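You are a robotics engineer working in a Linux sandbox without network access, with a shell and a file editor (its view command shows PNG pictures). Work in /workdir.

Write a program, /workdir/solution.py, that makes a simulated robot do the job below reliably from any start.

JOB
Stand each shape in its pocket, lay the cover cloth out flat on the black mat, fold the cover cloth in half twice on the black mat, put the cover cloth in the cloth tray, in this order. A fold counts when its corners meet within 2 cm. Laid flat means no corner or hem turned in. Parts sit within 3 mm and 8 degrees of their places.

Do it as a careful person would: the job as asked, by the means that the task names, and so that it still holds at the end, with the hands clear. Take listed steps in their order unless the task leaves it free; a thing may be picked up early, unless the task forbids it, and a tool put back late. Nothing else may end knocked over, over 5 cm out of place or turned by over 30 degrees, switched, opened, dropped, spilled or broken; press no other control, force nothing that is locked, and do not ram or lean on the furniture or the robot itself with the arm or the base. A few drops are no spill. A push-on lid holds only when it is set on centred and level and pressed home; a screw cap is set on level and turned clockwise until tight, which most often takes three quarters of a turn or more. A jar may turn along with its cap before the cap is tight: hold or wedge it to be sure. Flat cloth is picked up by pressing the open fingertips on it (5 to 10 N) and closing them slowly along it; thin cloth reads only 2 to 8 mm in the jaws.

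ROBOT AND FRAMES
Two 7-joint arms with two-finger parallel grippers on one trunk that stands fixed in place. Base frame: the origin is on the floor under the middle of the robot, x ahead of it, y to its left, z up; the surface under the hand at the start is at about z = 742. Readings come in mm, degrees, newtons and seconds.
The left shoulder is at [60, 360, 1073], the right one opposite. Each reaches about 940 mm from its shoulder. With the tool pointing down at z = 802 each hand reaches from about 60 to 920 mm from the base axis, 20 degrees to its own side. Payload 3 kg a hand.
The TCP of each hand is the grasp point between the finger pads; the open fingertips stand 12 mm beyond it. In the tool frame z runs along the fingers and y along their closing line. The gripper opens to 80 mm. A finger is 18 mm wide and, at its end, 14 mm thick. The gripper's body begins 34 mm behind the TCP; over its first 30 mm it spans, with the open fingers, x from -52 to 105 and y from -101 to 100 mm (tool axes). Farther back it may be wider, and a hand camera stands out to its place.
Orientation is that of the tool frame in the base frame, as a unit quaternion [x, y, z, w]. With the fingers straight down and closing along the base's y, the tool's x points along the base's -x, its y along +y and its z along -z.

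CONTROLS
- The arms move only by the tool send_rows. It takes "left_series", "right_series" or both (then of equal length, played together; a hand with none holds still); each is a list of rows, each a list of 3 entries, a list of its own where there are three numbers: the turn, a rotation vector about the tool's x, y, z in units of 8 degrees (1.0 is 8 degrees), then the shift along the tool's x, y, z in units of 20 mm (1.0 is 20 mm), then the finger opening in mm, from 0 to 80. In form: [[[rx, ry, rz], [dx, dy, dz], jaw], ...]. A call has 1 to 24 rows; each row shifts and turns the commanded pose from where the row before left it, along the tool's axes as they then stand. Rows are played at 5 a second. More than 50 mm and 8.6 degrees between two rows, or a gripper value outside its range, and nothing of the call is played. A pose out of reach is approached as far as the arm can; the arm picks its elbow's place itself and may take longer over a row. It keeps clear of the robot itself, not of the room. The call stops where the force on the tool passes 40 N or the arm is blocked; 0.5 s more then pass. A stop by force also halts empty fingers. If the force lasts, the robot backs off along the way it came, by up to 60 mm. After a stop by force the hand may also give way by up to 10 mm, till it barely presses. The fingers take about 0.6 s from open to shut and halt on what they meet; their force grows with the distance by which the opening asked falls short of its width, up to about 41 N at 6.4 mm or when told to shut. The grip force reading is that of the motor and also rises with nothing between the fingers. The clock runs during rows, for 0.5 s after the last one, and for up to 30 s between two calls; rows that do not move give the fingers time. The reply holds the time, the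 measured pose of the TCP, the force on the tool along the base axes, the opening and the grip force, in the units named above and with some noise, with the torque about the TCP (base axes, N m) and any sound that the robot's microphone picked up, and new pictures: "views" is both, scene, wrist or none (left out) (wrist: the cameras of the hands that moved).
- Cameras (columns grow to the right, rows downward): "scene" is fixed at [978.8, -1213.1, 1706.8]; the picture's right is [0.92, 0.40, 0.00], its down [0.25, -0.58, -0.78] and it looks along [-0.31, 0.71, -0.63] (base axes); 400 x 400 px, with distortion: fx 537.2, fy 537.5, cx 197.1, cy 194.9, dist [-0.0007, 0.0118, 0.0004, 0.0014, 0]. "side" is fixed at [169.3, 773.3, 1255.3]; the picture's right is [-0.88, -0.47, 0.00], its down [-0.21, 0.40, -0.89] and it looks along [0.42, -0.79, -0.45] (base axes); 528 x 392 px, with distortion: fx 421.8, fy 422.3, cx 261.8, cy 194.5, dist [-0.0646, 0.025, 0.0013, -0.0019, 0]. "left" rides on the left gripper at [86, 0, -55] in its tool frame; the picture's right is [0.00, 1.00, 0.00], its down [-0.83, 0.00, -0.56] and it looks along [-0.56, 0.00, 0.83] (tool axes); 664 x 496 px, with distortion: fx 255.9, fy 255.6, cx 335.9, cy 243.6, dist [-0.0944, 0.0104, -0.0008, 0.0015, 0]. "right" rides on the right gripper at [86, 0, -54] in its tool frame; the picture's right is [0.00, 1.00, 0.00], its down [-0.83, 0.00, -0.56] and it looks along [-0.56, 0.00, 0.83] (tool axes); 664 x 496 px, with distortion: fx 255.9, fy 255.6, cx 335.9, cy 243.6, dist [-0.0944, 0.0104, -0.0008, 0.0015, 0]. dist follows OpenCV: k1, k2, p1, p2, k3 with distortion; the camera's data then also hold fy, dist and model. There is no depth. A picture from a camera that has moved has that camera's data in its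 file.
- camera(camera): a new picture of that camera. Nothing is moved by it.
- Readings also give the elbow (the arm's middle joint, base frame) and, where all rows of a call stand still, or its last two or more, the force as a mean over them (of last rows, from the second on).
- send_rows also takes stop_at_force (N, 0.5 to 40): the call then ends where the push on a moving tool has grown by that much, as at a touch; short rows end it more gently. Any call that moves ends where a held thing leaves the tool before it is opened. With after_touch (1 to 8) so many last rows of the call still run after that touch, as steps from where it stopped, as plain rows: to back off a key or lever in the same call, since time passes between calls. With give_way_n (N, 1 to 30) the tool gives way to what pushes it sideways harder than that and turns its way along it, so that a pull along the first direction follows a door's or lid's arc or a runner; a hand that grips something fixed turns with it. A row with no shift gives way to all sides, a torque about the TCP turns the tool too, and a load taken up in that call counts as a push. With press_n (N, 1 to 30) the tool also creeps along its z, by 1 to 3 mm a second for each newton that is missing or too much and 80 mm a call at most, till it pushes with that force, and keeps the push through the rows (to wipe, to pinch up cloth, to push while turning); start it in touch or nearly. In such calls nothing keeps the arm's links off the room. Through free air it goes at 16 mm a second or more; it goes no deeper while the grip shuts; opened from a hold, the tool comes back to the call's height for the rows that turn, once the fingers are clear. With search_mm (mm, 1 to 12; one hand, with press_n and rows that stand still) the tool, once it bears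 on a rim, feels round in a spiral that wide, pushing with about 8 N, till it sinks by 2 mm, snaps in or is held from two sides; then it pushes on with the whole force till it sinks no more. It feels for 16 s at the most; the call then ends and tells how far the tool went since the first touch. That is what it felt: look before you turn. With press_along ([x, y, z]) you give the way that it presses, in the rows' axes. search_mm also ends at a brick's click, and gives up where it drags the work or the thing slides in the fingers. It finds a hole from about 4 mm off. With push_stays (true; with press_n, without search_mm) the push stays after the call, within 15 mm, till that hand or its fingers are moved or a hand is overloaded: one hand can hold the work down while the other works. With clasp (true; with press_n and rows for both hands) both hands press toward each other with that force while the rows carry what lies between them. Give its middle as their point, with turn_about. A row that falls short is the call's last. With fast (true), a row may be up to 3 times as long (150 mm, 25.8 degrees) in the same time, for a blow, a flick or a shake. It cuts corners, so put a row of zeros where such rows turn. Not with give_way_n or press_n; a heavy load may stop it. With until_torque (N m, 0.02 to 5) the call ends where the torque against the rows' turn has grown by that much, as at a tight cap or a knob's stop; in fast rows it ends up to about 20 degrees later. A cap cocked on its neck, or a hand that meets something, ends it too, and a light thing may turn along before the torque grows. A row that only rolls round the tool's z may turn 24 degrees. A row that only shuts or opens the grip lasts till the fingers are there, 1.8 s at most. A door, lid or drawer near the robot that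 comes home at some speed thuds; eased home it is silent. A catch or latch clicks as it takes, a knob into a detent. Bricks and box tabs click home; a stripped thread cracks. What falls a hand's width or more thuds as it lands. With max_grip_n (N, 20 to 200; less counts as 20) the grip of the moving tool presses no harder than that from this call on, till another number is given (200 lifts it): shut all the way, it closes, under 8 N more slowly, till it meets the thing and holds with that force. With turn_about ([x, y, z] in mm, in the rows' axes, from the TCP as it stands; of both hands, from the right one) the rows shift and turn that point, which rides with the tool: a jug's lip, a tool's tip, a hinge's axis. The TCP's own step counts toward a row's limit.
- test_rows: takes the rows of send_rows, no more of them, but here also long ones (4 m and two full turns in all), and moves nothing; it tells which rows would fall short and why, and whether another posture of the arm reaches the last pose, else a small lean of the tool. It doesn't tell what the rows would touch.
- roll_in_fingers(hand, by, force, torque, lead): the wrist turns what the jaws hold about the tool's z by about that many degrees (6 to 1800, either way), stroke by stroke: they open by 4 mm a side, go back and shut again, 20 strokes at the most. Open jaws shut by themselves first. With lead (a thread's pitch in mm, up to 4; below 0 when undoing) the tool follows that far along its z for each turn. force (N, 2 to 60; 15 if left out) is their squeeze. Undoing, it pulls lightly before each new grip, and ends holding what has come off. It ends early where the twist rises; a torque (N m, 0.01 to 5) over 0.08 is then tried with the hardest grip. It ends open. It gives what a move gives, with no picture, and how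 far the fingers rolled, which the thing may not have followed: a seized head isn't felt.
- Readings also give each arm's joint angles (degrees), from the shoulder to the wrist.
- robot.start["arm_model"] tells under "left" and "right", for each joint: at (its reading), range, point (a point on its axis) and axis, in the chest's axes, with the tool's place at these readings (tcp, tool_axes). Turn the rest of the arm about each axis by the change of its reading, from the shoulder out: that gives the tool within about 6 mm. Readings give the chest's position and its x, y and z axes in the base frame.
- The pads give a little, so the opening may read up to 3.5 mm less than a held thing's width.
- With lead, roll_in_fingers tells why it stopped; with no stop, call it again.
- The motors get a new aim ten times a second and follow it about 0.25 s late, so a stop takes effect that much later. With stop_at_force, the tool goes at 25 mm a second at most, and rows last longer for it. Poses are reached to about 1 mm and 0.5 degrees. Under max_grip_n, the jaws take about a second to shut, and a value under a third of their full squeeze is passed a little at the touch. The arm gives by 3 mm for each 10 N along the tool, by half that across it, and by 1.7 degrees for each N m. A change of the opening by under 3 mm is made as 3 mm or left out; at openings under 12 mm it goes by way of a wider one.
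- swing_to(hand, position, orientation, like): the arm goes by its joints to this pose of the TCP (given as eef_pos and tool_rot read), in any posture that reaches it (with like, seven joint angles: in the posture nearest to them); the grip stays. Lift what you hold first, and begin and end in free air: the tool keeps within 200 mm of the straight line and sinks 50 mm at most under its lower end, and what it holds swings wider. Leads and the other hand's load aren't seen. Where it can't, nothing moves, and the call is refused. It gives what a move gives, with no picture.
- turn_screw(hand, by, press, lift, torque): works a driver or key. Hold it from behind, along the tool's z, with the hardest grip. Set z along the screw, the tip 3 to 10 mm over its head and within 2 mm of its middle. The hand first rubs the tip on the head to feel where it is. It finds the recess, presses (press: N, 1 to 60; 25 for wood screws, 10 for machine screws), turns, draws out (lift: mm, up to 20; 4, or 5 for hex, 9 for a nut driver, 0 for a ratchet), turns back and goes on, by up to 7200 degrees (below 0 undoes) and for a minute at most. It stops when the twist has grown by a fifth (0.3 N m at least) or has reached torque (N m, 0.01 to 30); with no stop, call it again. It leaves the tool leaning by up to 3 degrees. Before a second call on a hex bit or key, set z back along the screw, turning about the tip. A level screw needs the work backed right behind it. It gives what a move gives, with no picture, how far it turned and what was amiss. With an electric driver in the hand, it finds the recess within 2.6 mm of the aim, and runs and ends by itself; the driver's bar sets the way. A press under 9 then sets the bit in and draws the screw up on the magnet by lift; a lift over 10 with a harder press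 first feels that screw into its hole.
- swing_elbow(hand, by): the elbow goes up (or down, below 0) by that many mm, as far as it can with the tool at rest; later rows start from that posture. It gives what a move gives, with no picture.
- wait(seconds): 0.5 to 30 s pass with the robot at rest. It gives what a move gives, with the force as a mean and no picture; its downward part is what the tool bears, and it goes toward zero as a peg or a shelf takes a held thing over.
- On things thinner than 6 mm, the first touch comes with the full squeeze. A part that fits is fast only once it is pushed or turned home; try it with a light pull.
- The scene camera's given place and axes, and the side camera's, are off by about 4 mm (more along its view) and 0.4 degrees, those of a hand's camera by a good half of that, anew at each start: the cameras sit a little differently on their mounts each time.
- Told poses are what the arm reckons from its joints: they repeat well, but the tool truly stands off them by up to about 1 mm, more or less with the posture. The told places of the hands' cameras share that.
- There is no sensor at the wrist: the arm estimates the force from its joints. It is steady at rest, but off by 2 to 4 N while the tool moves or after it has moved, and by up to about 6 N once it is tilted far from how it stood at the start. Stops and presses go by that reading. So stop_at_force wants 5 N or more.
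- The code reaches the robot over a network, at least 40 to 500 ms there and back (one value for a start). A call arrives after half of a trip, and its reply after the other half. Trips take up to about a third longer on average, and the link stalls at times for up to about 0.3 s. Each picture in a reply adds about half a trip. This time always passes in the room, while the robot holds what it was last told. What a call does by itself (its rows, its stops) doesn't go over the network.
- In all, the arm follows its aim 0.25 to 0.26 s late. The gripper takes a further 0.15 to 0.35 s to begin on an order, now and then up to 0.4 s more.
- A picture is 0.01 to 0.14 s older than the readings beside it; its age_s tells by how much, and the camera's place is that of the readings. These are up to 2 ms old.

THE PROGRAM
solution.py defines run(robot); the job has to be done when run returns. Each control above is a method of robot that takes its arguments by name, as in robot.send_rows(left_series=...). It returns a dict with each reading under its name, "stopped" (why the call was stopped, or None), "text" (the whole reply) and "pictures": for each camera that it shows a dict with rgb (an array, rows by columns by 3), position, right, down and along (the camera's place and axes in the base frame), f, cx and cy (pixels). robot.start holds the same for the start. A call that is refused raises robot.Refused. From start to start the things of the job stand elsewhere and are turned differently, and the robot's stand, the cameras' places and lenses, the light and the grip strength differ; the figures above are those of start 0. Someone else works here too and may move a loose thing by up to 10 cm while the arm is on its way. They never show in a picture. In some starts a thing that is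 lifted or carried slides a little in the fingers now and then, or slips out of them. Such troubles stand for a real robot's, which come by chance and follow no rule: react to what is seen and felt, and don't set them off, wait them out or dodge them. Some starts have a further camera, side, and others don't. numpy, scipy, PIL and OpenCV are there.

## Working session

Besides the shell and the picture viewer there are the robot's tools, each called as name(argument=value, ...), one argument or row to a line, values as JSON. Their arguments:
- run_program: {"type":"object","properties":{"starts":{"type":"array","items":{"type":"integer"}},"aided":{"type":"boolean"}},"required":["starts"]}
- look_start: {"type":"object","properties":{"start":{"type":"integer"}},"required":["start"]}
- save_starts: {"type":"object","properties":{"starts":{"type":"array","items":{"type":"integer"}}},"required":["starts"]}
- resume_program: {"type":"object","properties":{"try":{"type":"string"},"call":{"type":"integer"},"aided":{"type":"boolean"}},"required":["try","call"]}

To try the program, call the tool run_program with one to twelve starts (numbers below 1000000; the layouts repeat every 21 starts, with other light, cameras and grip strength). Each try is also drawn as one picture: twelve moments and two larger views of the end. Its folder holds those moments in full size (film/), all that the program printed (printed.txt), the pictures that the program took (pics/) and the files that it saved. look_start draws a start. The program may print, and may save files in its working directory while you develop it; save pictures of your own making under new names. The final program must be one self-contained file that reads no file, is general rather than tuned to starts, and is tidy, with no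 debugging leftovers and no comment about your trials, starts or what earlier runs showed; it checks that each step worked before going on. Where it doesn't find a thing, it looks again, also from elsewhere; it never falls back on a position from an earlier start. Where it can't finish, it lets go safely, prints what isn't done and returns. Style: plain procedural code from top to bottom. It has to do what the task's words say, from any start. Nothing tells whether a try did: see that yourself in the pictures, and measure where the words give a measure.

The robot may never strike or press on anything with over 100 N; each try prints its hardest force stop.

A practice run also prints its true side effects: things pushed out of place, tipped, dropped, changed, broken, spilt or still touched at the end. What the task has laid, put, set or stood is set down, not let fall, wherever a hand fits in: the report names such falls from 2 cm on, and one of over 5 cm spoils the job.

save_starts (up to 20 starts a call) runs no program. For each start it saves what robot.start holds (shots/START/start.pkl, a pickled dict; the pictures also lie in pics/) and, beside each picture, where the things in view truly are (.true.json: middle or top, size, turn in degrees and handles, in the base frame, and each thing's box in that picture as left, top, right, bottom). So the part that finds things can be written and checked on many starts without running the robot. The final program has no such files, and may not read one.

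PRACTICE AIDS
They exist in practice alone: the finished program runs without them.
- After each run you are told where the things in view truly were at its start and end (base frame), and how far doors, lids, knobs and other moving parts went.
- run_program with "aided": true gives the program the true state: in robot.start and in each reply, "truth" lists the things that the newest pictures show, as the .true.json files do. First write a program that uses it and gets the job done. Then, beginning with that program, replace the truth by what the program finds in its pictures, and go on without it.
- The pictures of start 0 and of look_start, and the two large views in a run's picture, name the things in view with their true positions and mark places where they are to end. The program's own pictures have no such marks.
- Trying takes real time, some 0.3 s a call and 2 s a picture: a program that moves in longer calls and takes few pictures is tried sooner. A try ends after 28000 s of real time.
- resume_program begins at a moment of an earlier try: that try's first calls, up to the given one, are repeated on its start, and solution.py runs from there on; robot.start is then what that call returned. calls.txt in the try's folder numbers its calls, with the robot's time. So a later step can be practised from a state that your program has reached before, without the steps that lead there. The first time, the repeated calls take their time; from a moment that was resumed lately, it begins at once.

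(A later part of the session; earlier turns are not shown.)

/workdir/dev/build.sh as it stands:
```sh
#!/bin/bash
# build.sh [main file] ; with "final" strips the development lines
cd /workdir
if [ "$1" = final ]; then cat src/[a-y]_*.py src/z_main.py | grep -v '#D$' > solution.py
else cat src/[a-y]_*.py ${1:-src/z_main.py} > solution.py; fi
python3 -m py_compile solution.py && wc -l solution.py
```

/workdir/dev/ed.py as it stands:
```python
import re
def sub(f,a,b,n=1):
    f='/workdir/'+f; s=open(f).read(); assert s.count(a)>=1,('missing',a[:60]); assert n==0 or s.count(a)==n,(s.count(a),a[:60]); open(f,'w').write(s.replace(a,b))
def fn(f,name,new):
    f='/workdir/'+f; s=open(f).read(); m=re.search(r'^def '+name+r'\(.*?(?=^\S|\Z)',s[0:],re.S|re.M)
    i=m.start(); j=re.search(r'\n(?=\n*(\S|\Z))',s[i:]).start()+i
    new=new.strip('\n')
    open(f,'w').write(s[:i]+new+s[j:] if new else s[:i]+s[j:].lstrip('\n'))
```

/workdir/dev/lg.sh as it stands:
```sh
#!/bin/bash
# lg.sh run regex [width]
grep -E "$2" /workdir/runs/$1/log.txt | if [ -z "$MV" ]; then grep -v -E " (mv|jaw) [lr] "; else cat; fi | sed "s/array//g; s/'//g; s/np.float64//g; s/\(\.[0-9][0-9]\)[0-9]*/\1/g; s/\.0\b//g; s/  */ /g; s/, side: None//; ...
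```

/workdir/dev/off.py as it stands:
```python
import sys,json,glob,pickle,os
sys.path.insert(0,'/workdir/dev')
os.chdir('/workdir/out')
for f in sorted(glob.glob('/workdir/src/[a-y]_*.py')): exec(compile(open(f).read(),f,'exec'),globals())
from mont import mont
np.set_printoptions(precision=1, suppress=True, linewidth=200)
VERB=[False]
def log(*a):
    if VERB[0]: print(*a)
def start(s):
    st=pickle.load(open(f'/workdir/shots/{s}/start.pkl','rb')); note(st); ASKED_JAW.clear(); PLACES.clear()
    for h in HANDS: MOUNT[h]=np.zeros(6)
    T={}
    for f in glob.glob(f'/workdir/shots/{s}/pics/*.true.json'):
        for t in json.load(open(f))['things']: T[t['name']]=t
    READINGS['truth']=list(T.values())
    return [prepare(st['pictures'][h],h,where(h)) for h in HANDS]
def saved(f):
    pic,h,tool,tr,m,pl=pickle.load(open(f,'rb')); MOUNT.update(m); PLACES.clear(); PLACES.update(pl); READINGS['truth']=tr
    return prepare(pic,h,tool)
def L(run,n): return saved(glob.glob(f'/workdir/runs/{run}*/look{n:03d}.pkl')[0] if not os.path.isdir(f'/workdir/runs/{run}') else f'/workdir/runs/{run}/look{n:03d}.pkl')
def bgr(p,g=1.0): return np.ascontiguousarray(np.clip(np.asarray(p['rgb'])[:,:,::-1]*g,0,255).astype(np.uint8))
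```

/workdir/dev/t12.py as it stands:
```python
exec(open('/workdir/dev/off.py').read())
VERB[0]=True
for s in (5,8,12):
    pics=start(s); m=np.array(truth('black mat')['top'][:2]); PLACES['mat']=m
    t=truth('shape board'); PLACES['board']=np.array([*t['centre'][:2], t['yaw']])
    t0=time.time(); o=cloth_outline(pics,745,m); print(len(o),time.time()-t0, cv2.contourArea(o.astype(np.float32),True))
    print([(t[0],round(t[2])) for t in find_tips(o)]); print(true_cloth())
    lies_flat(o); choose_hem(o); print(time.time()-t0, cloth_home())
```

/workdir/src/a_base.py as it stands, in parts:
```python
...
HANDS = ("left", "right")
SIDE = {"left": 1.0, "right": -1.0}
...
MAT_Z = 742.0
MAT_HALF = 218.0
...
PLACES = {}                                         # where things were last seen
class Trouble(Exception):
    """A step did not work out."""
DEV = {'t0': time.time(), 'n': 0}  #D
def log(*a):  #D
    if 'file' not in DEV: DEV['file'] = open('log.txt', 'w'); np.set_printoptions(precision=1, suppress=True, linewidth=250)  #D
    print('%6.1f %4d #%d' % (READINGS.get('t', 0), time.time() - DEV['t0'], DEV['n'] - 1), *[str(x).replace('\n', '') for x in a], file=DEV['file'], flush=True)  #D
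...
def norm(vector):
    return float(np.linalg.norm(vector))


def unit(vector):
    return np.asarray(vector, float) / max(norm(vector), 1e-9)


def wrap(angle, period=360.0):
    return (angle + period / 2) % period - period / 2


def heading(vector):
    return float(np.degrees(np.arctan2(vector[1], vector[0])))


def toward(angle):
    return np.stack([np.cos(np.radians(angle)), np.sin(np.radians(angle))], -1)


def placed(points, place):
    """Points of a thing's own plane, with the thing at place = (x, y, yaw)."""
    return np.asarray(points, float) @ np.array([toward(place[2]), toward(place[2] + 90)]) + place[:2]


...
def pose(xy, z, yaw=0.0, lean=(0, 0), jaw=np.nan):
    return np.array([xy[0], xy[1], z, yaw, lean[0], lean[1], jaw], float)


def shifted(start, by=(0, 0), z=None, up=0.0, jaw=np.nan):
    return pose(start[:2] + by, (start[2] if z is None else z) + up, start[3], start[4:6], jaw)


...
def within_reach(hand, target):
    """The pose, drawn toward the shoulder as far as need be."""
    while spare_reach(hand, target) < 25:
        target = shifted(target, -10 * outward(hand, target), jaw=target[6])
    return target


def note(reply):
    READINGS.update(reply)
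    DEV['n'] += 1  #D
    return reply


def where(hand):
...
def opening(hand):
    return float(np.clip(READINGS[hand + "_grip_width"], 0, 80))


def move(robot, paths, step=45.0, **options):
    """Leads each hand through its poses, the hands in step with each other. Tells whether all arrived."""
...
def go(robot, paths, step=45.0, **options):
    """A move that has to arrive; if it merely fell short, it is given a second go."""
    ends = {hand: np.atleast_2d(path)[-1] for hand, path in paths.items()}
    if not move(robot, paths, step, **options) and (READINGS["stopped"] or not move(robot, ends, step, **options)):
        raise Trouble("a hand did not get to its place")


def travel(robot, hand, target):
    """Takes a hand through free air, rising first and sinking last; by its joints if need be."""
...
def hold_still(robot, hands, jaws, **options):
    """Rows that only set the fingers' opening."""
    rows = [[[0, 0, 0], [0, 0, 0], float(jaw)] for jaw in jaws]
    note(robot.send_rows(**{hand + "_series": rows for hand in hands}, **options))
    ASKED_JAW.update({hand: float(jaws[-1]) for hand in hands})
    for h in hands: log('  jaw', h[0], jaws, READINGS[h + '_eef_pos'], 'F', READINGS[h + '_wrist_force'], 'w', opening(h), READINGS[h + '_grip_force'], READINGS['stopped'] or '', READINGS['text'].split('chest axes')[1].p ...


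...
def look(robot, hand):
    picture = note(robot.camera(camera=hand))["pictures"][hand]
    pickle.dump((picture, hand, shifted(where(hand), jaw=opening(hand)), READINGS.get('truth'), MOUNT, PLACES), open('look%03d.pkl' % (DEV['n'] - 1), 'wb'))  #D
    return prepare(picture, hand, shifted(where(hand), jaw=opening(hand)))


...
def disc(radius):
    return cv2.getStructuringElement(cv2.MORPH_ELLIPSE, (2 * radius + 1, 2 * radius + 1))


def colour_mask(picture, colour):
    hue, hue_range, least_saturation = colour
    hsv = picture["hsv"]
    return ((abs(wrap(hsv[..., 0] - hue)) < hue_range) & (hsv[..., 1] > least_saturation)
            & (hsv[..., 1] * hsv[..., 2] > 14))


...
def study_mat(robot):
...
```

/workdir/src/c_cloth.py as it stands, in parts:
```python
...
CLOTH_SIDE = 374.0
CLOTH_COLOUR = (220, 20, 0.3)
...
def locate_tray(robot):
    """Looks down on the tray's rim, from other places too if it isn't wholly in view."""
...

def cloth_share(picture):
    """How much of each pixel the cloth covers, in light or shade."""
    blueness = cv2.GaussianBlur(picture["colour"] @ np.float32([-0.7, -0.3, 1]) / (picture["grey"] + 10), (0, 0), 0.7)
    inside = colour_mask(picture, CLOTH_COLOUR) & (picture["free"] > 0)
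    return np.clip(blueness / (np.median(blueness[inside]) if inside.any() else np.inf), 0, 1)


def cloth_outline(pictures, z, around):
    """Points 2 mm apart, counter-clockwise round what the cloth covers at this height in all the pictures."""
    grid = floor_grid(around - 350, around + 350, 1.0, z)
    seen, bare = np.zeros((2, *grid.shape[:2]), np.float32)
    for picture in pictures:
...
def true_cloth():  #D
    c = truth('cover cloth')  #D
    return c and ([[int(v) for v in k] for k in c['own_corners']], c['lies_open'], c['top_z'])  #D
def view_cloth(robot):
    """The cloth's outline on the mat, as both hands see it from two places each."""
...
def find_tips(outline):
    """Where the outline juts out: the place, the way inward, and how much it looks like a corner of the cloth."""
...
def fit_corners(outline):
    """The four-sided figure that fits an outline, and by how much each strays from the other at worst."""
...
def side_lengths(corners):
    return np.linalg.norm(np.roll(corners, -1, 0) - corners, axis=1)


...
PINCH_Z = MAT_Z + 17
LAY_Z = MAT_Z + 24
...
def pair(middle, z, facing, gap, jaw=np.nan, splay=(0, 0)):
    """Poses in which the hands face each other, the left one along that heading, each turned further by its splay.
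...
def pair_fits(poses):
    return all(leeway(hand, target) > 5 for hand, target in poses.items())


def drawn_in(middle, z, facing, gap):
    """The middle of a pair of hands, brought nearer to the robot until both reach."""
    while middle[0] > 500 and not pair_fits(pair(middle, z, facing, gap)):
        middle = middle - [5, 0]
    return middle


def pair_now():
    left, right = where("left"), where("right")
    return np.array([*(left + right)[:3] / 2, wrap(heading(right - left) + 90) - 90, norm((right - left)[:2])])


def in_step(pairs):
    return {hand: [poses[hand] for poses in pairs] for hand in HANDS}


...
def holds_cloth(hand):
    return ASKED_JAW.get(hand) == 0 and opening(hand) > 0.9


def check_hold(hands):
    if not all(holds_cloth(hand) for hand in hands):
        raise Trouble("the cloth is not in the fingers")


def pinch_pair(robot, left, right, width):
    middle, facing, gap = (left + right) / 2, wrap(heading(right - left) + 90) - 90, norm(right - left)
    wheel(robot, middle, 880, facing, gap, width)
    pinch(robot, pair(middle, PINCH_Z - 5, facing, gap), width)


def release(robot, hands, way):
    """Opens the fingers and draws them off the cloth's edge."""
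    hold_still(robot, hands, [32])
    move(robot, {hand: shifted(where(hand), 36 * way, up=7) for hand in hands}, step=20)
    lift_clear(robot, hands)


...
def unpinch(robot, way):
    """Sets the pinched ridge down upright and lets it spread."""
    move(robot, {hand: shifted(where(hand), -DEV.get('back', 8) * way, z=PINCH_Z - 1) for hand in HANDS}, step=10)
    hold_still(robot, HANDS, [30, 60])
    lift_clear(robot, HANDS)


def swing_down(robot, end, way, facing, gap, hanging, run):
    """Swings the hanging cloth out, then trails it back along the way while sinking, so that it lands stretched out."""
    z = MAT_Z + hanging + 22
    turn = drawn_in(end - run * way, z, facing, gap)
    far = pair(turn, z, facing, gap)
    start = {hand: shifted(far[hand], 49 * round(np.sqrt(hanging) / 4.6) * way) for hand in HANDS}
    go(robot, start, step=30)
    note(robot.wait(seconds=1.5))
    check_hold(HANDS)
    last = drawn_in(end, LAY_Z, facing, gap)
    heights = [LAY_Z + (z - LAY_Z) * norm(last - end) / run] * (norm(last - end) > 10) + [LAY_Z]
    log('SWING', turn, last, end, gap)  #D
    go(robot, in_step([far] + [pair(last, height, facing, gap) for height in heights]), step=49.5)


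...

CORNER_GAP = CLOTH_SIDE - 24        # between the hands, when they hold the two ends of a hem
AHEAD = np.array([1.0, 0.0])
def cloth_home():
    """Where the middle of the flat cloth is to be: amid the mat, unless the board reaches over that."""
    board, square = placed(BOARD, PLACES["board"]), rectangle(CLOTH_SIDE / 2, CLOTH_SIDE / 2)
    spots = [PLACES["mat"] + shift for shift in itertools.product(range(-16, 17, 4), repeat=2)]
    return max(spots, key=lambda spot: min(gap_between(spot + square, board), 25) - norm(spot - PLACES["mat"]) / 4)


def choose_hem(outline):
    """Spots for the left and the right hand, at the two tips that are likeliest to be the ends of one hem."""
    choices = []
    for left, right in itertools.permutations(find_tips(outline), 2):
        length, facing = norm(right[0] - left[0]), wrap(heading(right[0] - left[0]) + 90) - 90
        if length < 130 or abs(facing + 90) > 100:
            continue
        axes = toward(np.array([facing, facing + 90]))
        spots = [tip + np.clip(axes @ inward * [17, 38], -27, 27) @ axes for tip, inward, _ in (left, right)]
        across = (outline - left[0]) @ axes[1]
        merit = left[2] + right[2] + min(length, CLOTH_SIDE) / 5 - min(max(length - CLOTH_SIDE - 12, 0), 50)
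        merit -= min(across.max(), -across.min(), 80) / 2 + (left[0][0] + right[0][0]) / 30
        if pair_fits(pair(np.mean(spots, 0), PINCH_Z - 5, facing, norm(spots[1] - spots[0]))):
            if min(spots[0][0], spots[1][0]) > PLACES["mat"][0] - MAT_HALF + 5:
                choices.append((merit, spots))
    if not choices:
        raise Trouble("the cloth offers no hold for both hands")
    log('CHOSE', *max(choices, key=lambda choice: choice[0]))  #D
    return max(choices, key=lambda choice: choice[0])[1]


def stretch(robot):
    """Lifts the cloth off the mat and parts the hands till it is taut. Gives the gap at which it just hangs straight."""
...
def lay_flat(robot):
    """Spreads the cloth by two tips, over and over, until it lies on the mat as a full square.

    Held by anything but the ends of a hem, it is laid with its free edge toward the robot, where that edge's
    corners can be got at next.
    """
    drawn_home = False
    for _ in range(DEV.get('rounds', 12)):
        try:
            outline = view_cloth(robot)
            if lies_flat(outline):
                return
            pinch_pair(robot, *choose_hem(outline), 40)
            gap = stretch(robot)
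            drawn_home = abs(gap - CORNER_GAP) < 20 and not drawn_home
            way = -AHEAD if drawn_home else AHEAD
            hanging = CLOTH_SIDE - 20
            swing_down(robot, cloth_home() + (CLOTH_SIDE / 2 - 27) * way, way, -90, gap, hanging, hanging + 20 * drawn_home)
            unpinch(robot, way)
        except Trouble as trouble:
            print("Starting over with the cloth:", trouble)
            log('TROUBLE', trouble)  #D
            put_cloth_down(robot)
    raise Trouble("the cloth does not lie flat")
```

```bash
cd /workdir && cat > /tmp/p.py <<'EOF'
exec(open('/workdir/dev/ed.py').read())
C='src/c_cloth.py'
fn(C,'cloth_share','''
def cloth_share(picture):
    """How much of each pixel the cloth covers, whether it is in shade or has a sheen."""
    inside = colour_mask(picture, CLOTH_COLOUR) & (picture["free"] > 0)
    if not inside.any():
        return np.zeros_like(picture["grey"])
    blueness = cv2.GaussianBlur(picture["colour"] @ np.float32([-0.5, -0.5, 1]), (0, 0), 0.7)
    purity = blueness / (picture["grey"] + 10)
    share = np.maximum(1.2 * blueness / np.median(blueness[inside]), 0.9 * purity / np.median(purity[inside]))
    return cv2.morphologyEx(np.clip(share, 0, 1), cv2.MORPH_CLOSE, disc(3))
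''')
fn(C,'pinch','''
def pinch(robot, targets, width, feed=(0, 0)):
    """Presses the open fingertips on the cloth and closes them along it, while each hand shifts by the feed
    (ahead, aside). A hand that gets nothing tries again, wider."""
    missing = targets
    for jaw in (width, width + 10, width + 20):
        go(robot, {hand: shifted(target, z=PINCH_Z + 40, jaw=jaw) for hand, target in missing.items()})
        go(robot, {hand: shifted(target, z=PINCH_Z) for hand, target in missing.items()}, step=15)
        hold_still(robot, missing, [jaw] * 6, press_n=8)
        move(robot, {hand: [shifted(where(hand), part * placed(feed, (0, 0, target[3])), jaw=jaw + part * (14 - jaw))
                            for part in (0.25, 0.5, 0.75, 1)] for hand, target in missing.items()})
        hold_still(robot, missing, [0])
        log('PINCHED', [opening(h) for h in targets], true_cloth())  #D
        missing = {hand: target for hand, target in targets.items() if not holds_cloth(hand)}
        if not missing:
            break
    check_hold(targets)
''')
fn(C,'pinch_pair','''
def pair_at(left, right):
    """The middle, the facing and the gap of hands at these two spots."""
    return (left + right) / 2, wrap(heading(right - left) + 90) - 90, norm(right - left)


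def pinch_pair(robot, spots, width, splay=(0, 0), feed=(0, 0)):
    middle, facing, gap = pair_at(*spots)
    wheel(robot, middle, 880, facing, gap, width, splay)
    pinch(robot, pair(middle, PINCH_Z - 3, facing, gap, splay=splay), width, feed)
''')
fn(C,'pair_now','''
def pair_now():
    return pair_at(where("left")[:2], where("right")[:2])
''')
fn(C,'wheel','''
def wheel(robot, middle, z, facing, gap, jaw=np.nan, splay=(0, 0), step=45.0):
    """Takes the hands to a new pair of poses, turning them round each other."""
    from_middle, from_facing, from_gap = pair_now()
    states = np.linspace([*from_middle, where("left")[2], from_facing, from_gap], [*middle, z, facing, gap],
                         int(abs(facing - from_facing) / 30) + 2)
    go(robot, in_step([pair(state[:2], *state[2:], jaw, splay) for state in states[1:]]), step)
''')
fn(C,'release','''
def release(robot, hands, way, z, width=32):
    """Opens the fingers and draws them off the cloth's edge at this height."""
    hold_still(robot, hands, [width])
    move(robot, {hand: [shifted(where(hand), along * way, z=z) for along in (8, 36)] for hand in hands}, step=15)
    go(robot, {hand: within_reach(hand, shifted(where(hand), z=880)) for hand in hands})
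''')
fn(C,'lift_clear',''); fn(C,'unpinch','')
fn(C,'swing_down','''
def swing_down(robot, end, way, facing, gap, hanging, run, splay=(0, 0)):
    """Swings the hanging cloth out, then trails it back along the way while sinking, so that it lands stretched out."""
    z = MAT_Z + hanging + 22
    turn = drawn_in(end - run * way, way, z, facing, gap)
    far = pair(turn, z, facing, gap, splay=splay)
    go(robot, {hand: shifted(far[hand], 49 * round(np.sqrt(hanging) / 4.6) * way) for hand in HANDS}, step=25)
    note(robot.wait(seconds=1.5))
    check_hold(HANDS)
    last = drawn_in(end, -way, LAY_Z, facing, gap)
    heights = [LAY_Z + (z - LAY_Z) * norm(last - end) / run] * (norm(last - end) > 10) + [LAY_Z]
    log('SWING', turn, last, end, gap, true_cloth())  #D
    go(robot, in_step([far] + [pair(last, height, facing, gap, splay=splay) for height in heights]), step=49.5)
''')
fn(C,'drawn_in','''
def drawn_in(middle, way, z, facing, gap):
    """The middle of a pair of hands, moved along the way as far as it takes for them to fit."""
    spots = [middle + along * way for along in range(0, 150, 5)]
    return next((spot for spot in spots if pair_fits(pair(spot, z, facing, gap))), middle)
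''')
sub(C,'CORNER_GAP = CLOTH_SIDE - 24 ','CORNER_GAP = CLOTH_SIDE - 60 ')
fn(C,'choose_hem','''
def choose_hem(outline):
    """Spots and splays for the left and the right hand, at the two tips that are likeliest to be the ends of one hem."""
    choices = []
    for left, right in itertools.permutations(find_tips(outline), 2):
        spots = [tip + DEV['inset'] * inward for tip, inward, _ in (left, right)]
        middle, facing, gap = pair_at(*spots)
        if gap < 120 or abs(facing + 90) > 100 or min(spots[0][0], spots[1][0]) < PLACES["mat"][0] - MAT_HALF + 5:
            continue
        most = min(gap - 115, 60)
        splay = [np.clip(wrap(heading(SIDE[hand] * tip[1]) - facing), -most, most) for hand, tip in zip(HANDS, (left, right))]
        length, across = norm(right[0] - left[0]), (outline - left[0]) @ toward(facing + 90)
        merit = left[2] + right[2] + min(length, CLOTH_SIDE) / 5 - min(max(length - CLOTH_SIDE - 12, 0), 50)
        merit -= min(across.max(), -across.min(), 80) / 2 + middle[0] / 15
        choices.append((merit, spots, splay))
    for merit, spots, splay in sorted(choices, key=lambda choice: -choice[0]):
        middle, facing, gap = pair_at(*spots)
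        if pair_fits(pair(middle, PINCH_Z - 3, facing, gap, splay=splay)):
            log('CHOSE', merit, spots, np.array(splay).round())  #D
            return spots, splay
    raise Trouble("the cloth offers no hold for both hands")
''')
fn(C,'stretch','''
def stretch(robot, splay):
    """Lifts the cloth off the mat and parts the hands till it is taut. Gives the gap at which it just hangs straight."""
    middle, facing, gap = pair_now()
    wheel(robot, drawn_in(middle, -AHEAD, 880, facing, gap), 880, facing, gap, splay=splay, step=30)
    middle = np.array([min(PLACES["mat"][0], 600), PLACES["mat"][1]])
    wheel(robot, middle, 1130, -90, gap, splay=splay, step=35)
    check_hold(HANDS)
    move(robot, pair(middle, 1130, -90, CLOTH_SIDE * np.sqrt(2), splay=splay), step=20, stop_at_force=5)
    gap = pair_now()[2] - 7
    log('STRETCHED', gap)  #D
    go(robot, pair(middle, 1130, -90, gap, splay=splay))
    check_hold(HANDS)
    return gap
''')
sub(C,'''            pinch_pair(robot, *choose_hem(outline), 40)
            gap = stretch(robot)
            drawn_home = abs(gap - CORNER_GAP) < 20 and not drawn_home
            way = -AHEAD if drawn_home else AHEAD
            hanging = CLOTH_SIDE - 20
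            swing_down(robot, cloth_home() + (CLOTH_SIDE / 2 - 27) * way, way, -90, gap, hanging, hanging + 20 * drawn_home)
            unpinch(robot, way)
''','''            spots, splay = choose_hem(outline)
            pinch_pair(robot, spots, DEV['w'], splay, (DEV['feed'], 0))
            splay = np.clip(splay, -35, 35)
            gap = stretch(robot, splay)
            homeward = (homeward + 1) % 3 * (abs(gap - CORNER_GAP) < 20 and splay[0] > 0 > splay[1])
            way = -AHEAD if homeward else AHEAD
            hanging = CLOTH_SIDE - 20
            swing_down(robot, cloth_home() + (CLOTH_SIDE / 2 - 20) * way, way, -90, gap, hanging, hanging + 30 * bool(homeward), splay)
            release(robot, HANDS, way, LAY_Z + 4, 48)
''')
sub(C,'    drawn_home = False\n','    homeward = 0\n')
open('/workdir/'+C,'a').write('''

# ---------------------------------------------------------------- folding the cloth and putting it away

def fold(robot, spots, width, end, way, facing):
    """Pinches up a ridge between two spots, lifts it so that both halves hang down, and lays them out along the way."""
    pinch_pair(robot, spots, width)
    middle, _, gap = pair_now()
    wheel(robot, middle, 850, facing, gap + 1, step=20)
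    end = drawn_in(end, -way, LAY_Z, facing, gap)
    swing_down(robot, end, way, facing, gap + 1, CLOTH_SIDE / 2 - width / 4, 298)


def fold_once(robot, corners):
    far_left, near_left, near_right, far_right = corners
    ends = [(far + near) / 2 + unit(near - far) * (CLOTH_SIDE - norm(near - far)) / 4
            for far, near in ((far_left, near_left), (far_right, near_right))]
    across = unit(ends[1] - ends[0])
    fold(robot, [ends[0] + 11 * across, ends[1] - 11 * across], 40, cloth_home() - 160 * AHEAD, -AHEAD, -90)
    release(robot, HANDS, -AHEAD, LAY_Z + 3)


def fold_again(robot, corners):
    far_left, near_left, near_right, far_right = corners
    spine, hem = (near_left + near_right) / 2, (far_left + far_right) / 2
    across, way = unit(hem - spine), toward(-90)
    fold(robot, [spine + 16 * across, hem - 16 * across], 55, PLACES["mat"] + [-90, -150], way, 0)
    release(robot, HANDS, way, LAY_Z - 4)


def carry_to_tray(robot, corners):
    _, _, near_right, far_right = corners
    yaw = heading(far_right - near_right)
    width = DEV.get('tw', 30)
    grip = pose((near_right + far_right) / 2 + (DEV.get('bite', 23) - width / 2) * toward(yaw + 90), PINCH_Z, yaw, 3 * toward(yaw + 90))
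    travel(robot, "right", shifted(grip, z=850, jaw=width))
    pinch(robot, {"right": grip}, width, (0, DEV.get('tfeed', 0)))
    tray, way = PLACES["tray"][:2], toward(PLACES["tray"][2])
    path = [pose(tray + along * way, z, PLACES["tray"][2] + 90)
            for along, z in ((-220, 935), (-160, 910), (-90, 900), (-10, 835), (45, 778), (72, LAY_Z + 2))]
    go(robot, {"right": [shifted(grip, z=805), shifted(grip, -20 * way, z=900), path[0]]}, step=20)
    note(robot.wait(seconds=1.0))
    check_hold(["right"])
    go(robot, {"right": path[1:]}, step=20)
    release(robot, ["right"], way, LAY_Z - 2)
''')
EOF
python3 /tmp/p.py; cat > dev/m_flat.py <<'EOF'


def shape_now(robot, tag):
    c, stray = fit_corners(view_cloth(robot))
    log('FLAT?', tag, c, side_lengths(c), stray)
    return c
def tray_view(robot):
    travel(robot, 'right', pose(PLACES['tray'][:2] + [0, 60], 880, -60, jaw=80)); look(robot, 'right'); log('INTRAY', true_cloth())
def run(robot):
    note(robot.start)
    try:
        study_mat(robot)
        t = next(t for t in robot.start['truth'] if t['name'] == 'shape board')
        PLACES['board'] = np.array([*t['centre'][:2], t['yaw']])
        locate_tray(robot)
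        DEV['rounds'] = 5
        DEV.update(dict(inset=24, w=40, feed=20) if abs(PLACES['mat'][0] - 630) < 20 else dict(inset=33, w=50, feed=0))
        lay_flat(robot)
        fold_once(robot, shape_now(robot, 0))
        fold_again(robot, shape_now(robot, 1))
        carry_to_tray(robot, shape_now(robot, 2))
        tray_view(robot)
    except Exception:
        log('TROUBLE', traceback.format_exc().replace('\n', ' | ')[-200:])
    log('END')
EOF
dev/build.sh dev/m_flat.py; sed -i "s/^VERB\[0\]=True/VERB[0]=True; DEV['inset']=24/" dev/t12.py; python3 dev/t12.py | grep -E "CHOSE|Error"; python3 dev/v1.py 034_start12,035
```

```text
1481 solution.py
CHOSE -35.422234330220576 [array([714.4,  40.1]), array([568.8,  27.7])] [ 31. -30.]
CHOSE -35.44216659930322 [array([526.5, -86.1]), array([669.3, -97.3])] [-22.  28.]
CHOSE -28.96382683145741 [array([717.4, -37.9]), array([581.3, -85.1])] [ 29. -29.]
```

View /workdir/out/m1.png

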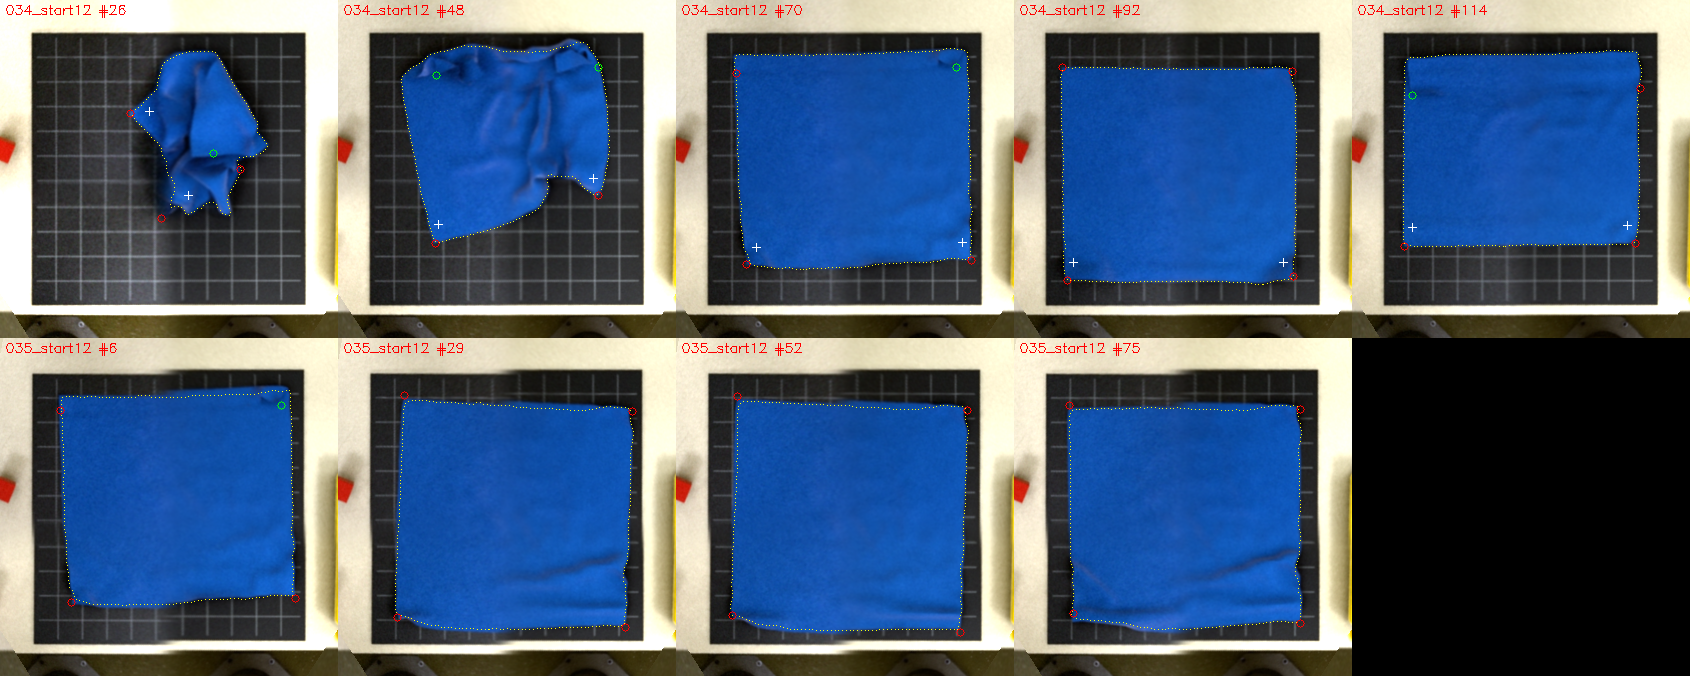

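run_program(
  starts=[8,12,2,3],
  aided=true,
)

```text
start 8: the program ran to its end; ended at 288 s after 137 calls; force stops 2, the hardest at 40 N; side effects: none; picture: runs/036_start8/film.png
truly, at the start (base frame, mm): shape board middle [824.0, 298.0, 750.0], turned 67.0 degrees; square prism middle [544.0, 244.0, 762.0], turned 107.0 degrees; thick cylinder middle [461.0, 216.0, 758.0], turned -148.0 degrees; hexagonal prism middle [640.0, 214.0, 761.0], turned -103.0 degrees; triangular prism middle [573.0, 420.0, 760.0], turned -45.0 degrees; thin cylinder middle [559.0, 331.0, 765.0], turned -17.0 degrees; flat slab middle [654.0, 131.0, 758.0], turned 39.0 degrees; diamond prism middle [498.0, 327.0, 760.0], turned 123.0 degrees; oval prism middle [427.0, 444.0, 759.0], turned -33.0 degrees; cover cloth middle [614.0, -155.0, 762.0], its own corners [[509.0, -75.0, 744.0], [550.0, -220.0, 743.0], [609.0, -170.0, 782.0], [681.0, -75.0, 744.0]], 27% lying open; black mat top [630.0, -120.0, 742.0], turned -90.0 degrees; cloth tray top [665.0, -544.0, 744.0], turned -110.0 degrees; cloth tray middle [665.0, -544.0, 757.0], turned -110.0 degrees
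truly, at the end (base frame, mm): shape board middle [824.0, 298.0, 750.0], turned 67.0 degrees; square prism middle [544.0, 244.0, 762.0], turned 107.0 degrees; thick cylinder middle [461.0, 216.0, 758.0], turned -148.0 degrees; hexagonal prism middle [640.0, 214.0, 761.0], turned -103.0 degrees; triangular prism middle [573.0, 420.0, 760.0], turned -45.0 degrees; thin cylinder middle [559.0, 331.0, 765.0], turned -17.0 degrees; flat slab middle [654.0, 131.0, 758.0], turned 39.0 degrees; diamond prism middle [498.0, 327.0, 760.0], turned 123.0 degrees; oval prism middle [427.0, 444.0, 759.0], turned -33.0 degrees; cover cloth middle [624.0, -125.0, 745.0], its own corners [[447.0, -292.0, 756.0], [448.0, 42.0, 751.0], [799.0, 71.0, 743.0], [801.0, -299.0, 743.0]], 90% lying open; black mat top [630.0, -120.0, 742.0], turned -90.0 degrees; cloth tray top [665.0, -544.0, 744.0], turned -110.0 degrees; cloth tray middle [665.0, -544.0, 757.0], turned -110.0 degrees
Starting over with the cloth: a hand did not get to its place

start 12: the program ran to its end; ended at 260 s after 134 calls; force stops 2, the hardest at 40 N; side effects: none; picture: runs/036_start12/film.png
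truly, at the start (base frame, mm): shape board middle [723.0, 368.0, 750.0], turned -94.0 degrees; square prism middle [664.0, 194.0, 762.0], turned -112.0 degrees; thick cylinder middle [456.0, 492.0, 758.0], turned 112.0 degrees; hexagonal prism middle [541.0, 353.0, 761.0], turned -157.0 degrees; triangular prism middle [478.0, 427.0, 760.0], turned -163.0 degrees; thin cylinder middle [482.0, 224.0, 765.0], turned 75.0 degrees; flat slab middle [540.0, 251.0, 758.0], turned 104.0 degrees; diamond prism middle [560.0, 483.0, 760.0], turned 147.0 degrees; oval prism middle [482.0, 332.0, 759.0], turned -173.0 degrees; cover cloth middle [667.0, -122.0, 763.0], its own corners [[551.0, -58.0, 749.0], [630.0, -185.0, 744.0], [656.0, -141.0, 796.0], [719.0, -9.0, 743.0]], 26% lying open; black mat top [630.0, -70.0, 742.0], turned -90.0 degrees; cloth tray top [557.0, -464.0, 744.0], turned -91.0 degrees; cloth tray middle [557.0, -464.0, 757.0], turned -91.0 degrees
truly, at the end (base frame, mm): shape board middle [723.0, 368.0, 750.0], turned -94.0 degrees; square prism middle [664.0, 194.0, 762.0], turned -112.0 degrees; thick cylinder middle [456.0, 492.0, 758.0], turned 112.0 degrees; hexagonal prism middle [541.0, 353.0, 761.0], turned -157.0 degrees; triangular prism middle [478.0, 427.0, 760.0], turned -163.0 degrees; thin cylinder middle [482.0, 224.0, 765.0], turned 75.0 degrees; flat slab middle [540.0, 251.0, 758.0], turned 104.0 degrees; diamond prism middle [560.0, 483.0, 760.0], turned 147.0 degrees; oval prism middle [482.0, 332.0, 759.0], turned -173.0 degrees; cover cloth middle [753.0, -108.0, 750.0], its own corners [[822.0, 138.0, 743.0], [564.0, -76.0, 743.0], [812.0, -275.0, 757.0], [726.0, -171.0, 754.0]], 44% lying open; black mat top [630.0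, -70.0, 742.0], turned -90.0 degrees; cloth tray top [557.0, -464.0, 744.0], turned -91.0 degrees; cloth tray middle [557.0, -464.0, 757.0], turned -91.0 degrees
Starting over with the cloth: a hand did not get to its place

start 2: the program ran to its end; ended at 237 s after 129 calls; force stops 0; side effects: none; picture: runs/036_start2/film.png
truly, at the start (base frame, mm): shape board middle [736.0, 241.0, 750.0], turned 104.0 degrees; square prism middle [538.0, 293.0, 762.0], turned 84.0 degrees; thick cylinder middle [577.0, 105.0, 758.0], turned 131.0 degrees; hexagonal prism middle [581.0, 240.0, 761.0], turned -102.0 degrees; triangular prism middle [580.0, 401.0, 760.0], turned 83.0 degrees; thin cylinder middle [590.0, 313.0, 765.0], turned -20.0 degrees; flat slab middle [589.0, 178.0, 758.0], turned -120.0 degrees; diamond prism middle [480.0, 333.0, 760.0], turned 120.0 degrees; oval prism middle [517.0, 395.0, 759.0], turned 76.0 degrees; cover cloth middle [670.0, -238.0, 763.0], its own corners [[564.0, -150.0, 746.0], [592.0, -306.0, 743.0], [686.0, -263.0, 796.0], [719.0, -133.0, 745.0]], 29% lying open; black mat top [680.0, -170.0, 742.0], turned -90.0 degrees; cloth tray top [675.0, -579.0, 744.0], turned -98.0 degrees; cloth tray middle [675.0, -579.0, 757.0], turned -98.0 degrees
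truly, at the end (base frame, mm): shape board middle [736.0, 241.0, 750.0], turned 104.0 degrees; square prism middle [538.0, 293.0, 762.0], turned 84.0 degrees; thick cylinder middle [577.0, 105.0, 758.0], turned 131.0 degrees; hexagonal prism middle [581.0, 240.0, 761.0], turned -102.0 degrees; triangular prism middle [580.0, 401.0, 760.0], turned 83.0 degrees; thin cylinder middle [590.0, 313.0, 765.0], turned -20.0 degrees; flat slab middle [589.0, 178.0, 758.0], turned -120.0 degrees; diamond prism middle [480.0, 333.0, 760.0], turned 120.0 degrees; oval prism middle [517.0, 395.0, 759.0], turned 76.0 degrees; cover cloth middle [728.0, -162.0, 747.0], its own corners [[566.0, 38.0, 749.0], [832.0, -5.0, 746.0], [871.0, -326.0, 745.0], [574.0, -314.0, 747.0]], 72% lying open; black mat top [680.0, -170.0, 742.0], turned -90.0 degrees; cloth tray top [675.0, -579.0, 744.0], turned -98.0 degrees; cloth tray middle [675.0, -579.0, 757.0], turned -98.0 degrees
Starting over with the cloth: a hand did not get to its place

start 3: the program ran to its end; ended at 233 s after 120 calls; force stops 0; side effects: none; picture: runs/036_start3/film.png
truly, at the start (base frame, mm): shape board middle [800.0, 294.0, 750.0], turned -6.0 degrees; square prism middle [454.0, 169.0, 762.0], turned 92.0 degrees; thick cylinder middle [556.0, 293.0, 758.0], turned -72.0 degrees; hexagonal prism middle [573.0, 365.0, 761.0], turned -162.0 degrees; triangular prism middle [355.0, 214.0, 760.0], turned 18.0 degrees; thin cylinder middle [444.0, 274.0, 765.0], turned 112.0 degrees; flat slab middle [420.0, 372.0, 758.0], turned -19.0 degrees; diamond prism middle [483.0, 380.0, 760.0], turned -74.0 degrees; oval prism middle [499.0, 452.0, 759.0], turned 85.0 degrees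; cover cloth middle [560.0, -111.0, 763.0], its own corners [[511.0, 2.0, 743.0], [482.0, -145.0, 758.0], [596.0, -145.0, 792.0], [633.0, -44.0, 743.0]], 23% lying open; black mat top [580.0, -70.0, 742.0], turned -90.0 degrees; cloth tray top [510.0, -473.0, 744.0], turned -79.0 degrees; cloth tray middle [510.0, -473.0, 757.0], turned -79.0 degrees
truly, at the end (base frame, mm): shape board middle [800.0, 294.0, 750.0], turned -6.0 degrees; square prism middle [454.0, 169.0, 762.0], turned 92.0 degrees; thick cylinder middle [556.0, 293.0, 758.0], turned -72.0 degrees; hexagonal prism middle [573.0, 365.0, 761.0], turned -162.0 degrees; triangular prism middle [355.0, 214.0, 760.0], turned 18.0 degrees; thin cylinder middle [444.0, 274.0, 765.0], turned 112.0 degrees; flat slab middle [420.0, 372.0, 758.0], turned -19.0 degrees; diamond prism middle [483.0, 380.0, 760.0], turned -74.0 degrees; oval prism middle [499.0, 452.0, 759.0], turned 85.0 degrees; cover cloth middle [639.0, -70.0, 745.0], its own corners [[456.0, -243.0, 743.0], [502.0, 92.0, 743.0], [730.0, 100.0, 749.0], [757.0, -218.0, 790.0]], 80% lying open; black mat top [580.0, -70.0, 742.0], turned -90.0 degrees; cloth tray top [510.0, -473.0, 744.0], turned -79.0 degrees; cloth tray middle [510.0, -473.0, 757.0], turned -79.0 degrees
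Starting over with the cloth: a hand did not get to its place
```

```bash
cd /workdir; cat > dev/cl.sh <<'EOF'
#!/bin/bash
for r in /workdir/runs/$1*; do echo == $(basename $r); /workdir/dev/lg.sh $(basename $r) "${2:-VIEW|FLAT|PINCHED|STRETCHED|TROUBLE|INTRAY}" 400 | sed -E 's/^ *[0-9.]+ [0-9]+ //; s/(PINCHED \[[^]]*\]).*/\1/; s/(FLAT\? [0-9]? ?)\[\[.*\]\] /\1/; s/, /,/g; s/\],\[/ /g; s/^#[0-9]+ (FLAT|PINCHED|STRETCHED)/\1/; s/PINCHED/P/; s/STRETCHED/gap/' | cut -c1-200 | tr '\n' ' ' | sed -E 's/ (#[0-9]+ (VIEW|INTRAY))/\n\1/g' | head -${3:-14}; echo; done
EOF
chmod +x dev/cl.sh; dev/cl.sh 036; python3 dev/v1.py 036 2.0 7
```

```text
== 036_start12
#26 VIEW ([[551,-58,749 630,-185,744 656,-141,796 719,-9,743]],0.26,814) FLAT? [255.9 197.4 186. 145.2] 42.02 P [2.3,5.3] gap 227.00
#48 VIEW ([[813,-215,769 627,-187,793 525,-27,743 793,53,771]],0.48,793) FLAT? [324.7 259.8 189.7 292.4] 39.34 P [1.9,1.9] gap 247.60
#70 VIEW ([[635,-191,743 776,-164,788 781,66,760 527,58,743]],0.53,788) FLAT? [308.4 216.1 309. 263.4] 21.20 P [0,9.1] P [1.5,8.4] gap 473.10
#97 VIEW ([[568,-120,743 794,-322,789 725,-65,756 836,110,743]],0.41,789) FLAT? [385.5 327.1 173.4 322.9] 44.73 P [2.3,4.9] #104 TROUBLE a hand did not get to its place
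#118 VIEW ([[478,33,743 694,-66,752 692,-87,758 661,-72,764]],0.22,797) FLAT? [239. 155.8 211.6 140.7] 31.06 P [2.3,6.8] gap 423.20 #134 TROUBLE n run | lay_flat(robot) | ~~~~~~~~^^^^^^^ | File "solution.py",line 1411,in lay_flat | raise Trouble("the cloth does not lie flat") | <run_path>.Trouble: the cloth does not lie flat |  
== 036_start2
#24 VIEW ([[564,-150,746 592,-306,743 686,-263,796 719,-133,745]],0.29,807) FLAT? [250.2 149.5 221.4 165.4] 29.74 P [6.4,4.2] #33 TROUBLE a hand did not get to its place
#47 VIEW ([[695,-152,753 639,-150,742 628,-203,743 558,-261,755]],0.27,791) FLAT? [154.4 190.8 193.3 270. ] 53.31 P [4.2,2.9] gap 260.00
#69 VIEW ([[889,-21,755 598,-50,751 622,-280,743 833,-288,761]],0.52,787) FLAT? [312.2 273.1 204.6 300.8] 31.61 P [2,2.2] gap 263.50
#91 VIEW ([[542,-37,746 817,-20,772 816,-312,743 654,-248,743]],0.61,778) FLAT? [326.2 241.4 303.3 307.4] 20.43 P [2.2,7.9] gap 198.70
#113 VIEW ([[799,-55,751 561,-16,750 491,-295,747 713,-247,767]],0.62,771) FLAT? [313.7 317.4 324.2 234.6] 33.36 P [2.2,4.4] gap 263.90 #129 TROUBLE n run | lay_flat(robot) | ~~~~~~~~^^^^^^^ | File "solution.py",line 1411,in lay_flat | raise Trouble("the cloth does not lie flat") | <run_path>.Trouble: the cloth does not lie flat |  
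== 036_start3
#24 VIEW ([[511,2,743 482,-145,758 596,-145,792 633,-44,743]],0.23,804) FLAT? [210.8 107. 214. 175. ] 42.66 P [4.4,2.6] gap 256.60
#46 VIEW ([[771,78,747 527,62,745 582,-283,743 674,-197,743]],0.6,773) FLAT? [266.5 404.2 229.4 298.9] 48.46 P [2.1,2.1] gap 296.10
#68 VIEW ([[637,75,743 438,77,744 389,-251,743 740,-212,743]],0.76,766) FLAT? [310.5 324.5 363.4 315.7] 23.34 P [2.3,1.8] gap 294.80
#90 VIEW ([[740,-249,743 688,49,743 376,103,743 382,-249,755]],0.83,770) FLAT? [362.6 343.8 356.2 307.8] 15.18 P [2.3,2.1] gap 294.40
#112 VIEW ([[456,-243,743 502,92,743 730,100,749 757,-218,790]],0.8,790) FLAT? [329.5 379.1 323.3 310. ] 30.47 #114 TROUBLE a hand did not get to its place #120 TROUBLE n run | lay_flat(robot) | ~~~~~~~~^^^^^^^ | File "solution.py",line 1411,in lay_flat | raise Trouble("the cloth does not lie flat") | <run_path>.Trouble: the cloth does not lie flat |  
== 036_start8
#24 VIEW ([[509,-75,744 550,-220,743 609,-170,782 681,-75,744]],0.27,810) FLAT? [254.6 149.4 247.9 147.6] 34.08 P [2.8,1.8] gap 219.90
#46 VIEW ([[829,6,776 546,63,761 485,-271,743 828,-259,744]],0.75,782) FLAT? [296.6 367.3 335.8 310.5] 45.55 P [2.8,2.1] #55 TROUBLE a hand did not get to its place
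#72 VIEW ([[675,-148,754 728,-42,760 693,-107,745 514,-193,743]],0.22,793) FLAT? [195.3 142. 320.4 116.2] 24.82 P [3.8,4.2] gap 416.90
#94 VIEW ([[682,-78,747 782,121,741 578,-161,749 806,-312,752]],0.49,777) FLAT? [417. 335.6 354.1 173. ] 72.64 P [2.1,4.2] gap 263.80
#116 VIEW ([[514,-310,756 510,29,749 808,36,755 746,-271,757]],0.72,770) FLAT? [334.3 350.8 320.7 267.5] 25.22 P [0,4.5] P [2.1,1.8] gap 312.80 #137 TROUBLE n run | lay_flat(robot) | ~~~~~~~~^^^^^^^ | File "solution.py",line 1411,in lay_flat | raise Trouble("the cloth does not lie flat") | <run_path>.Trouble: the cloth does not lie flat |  
```

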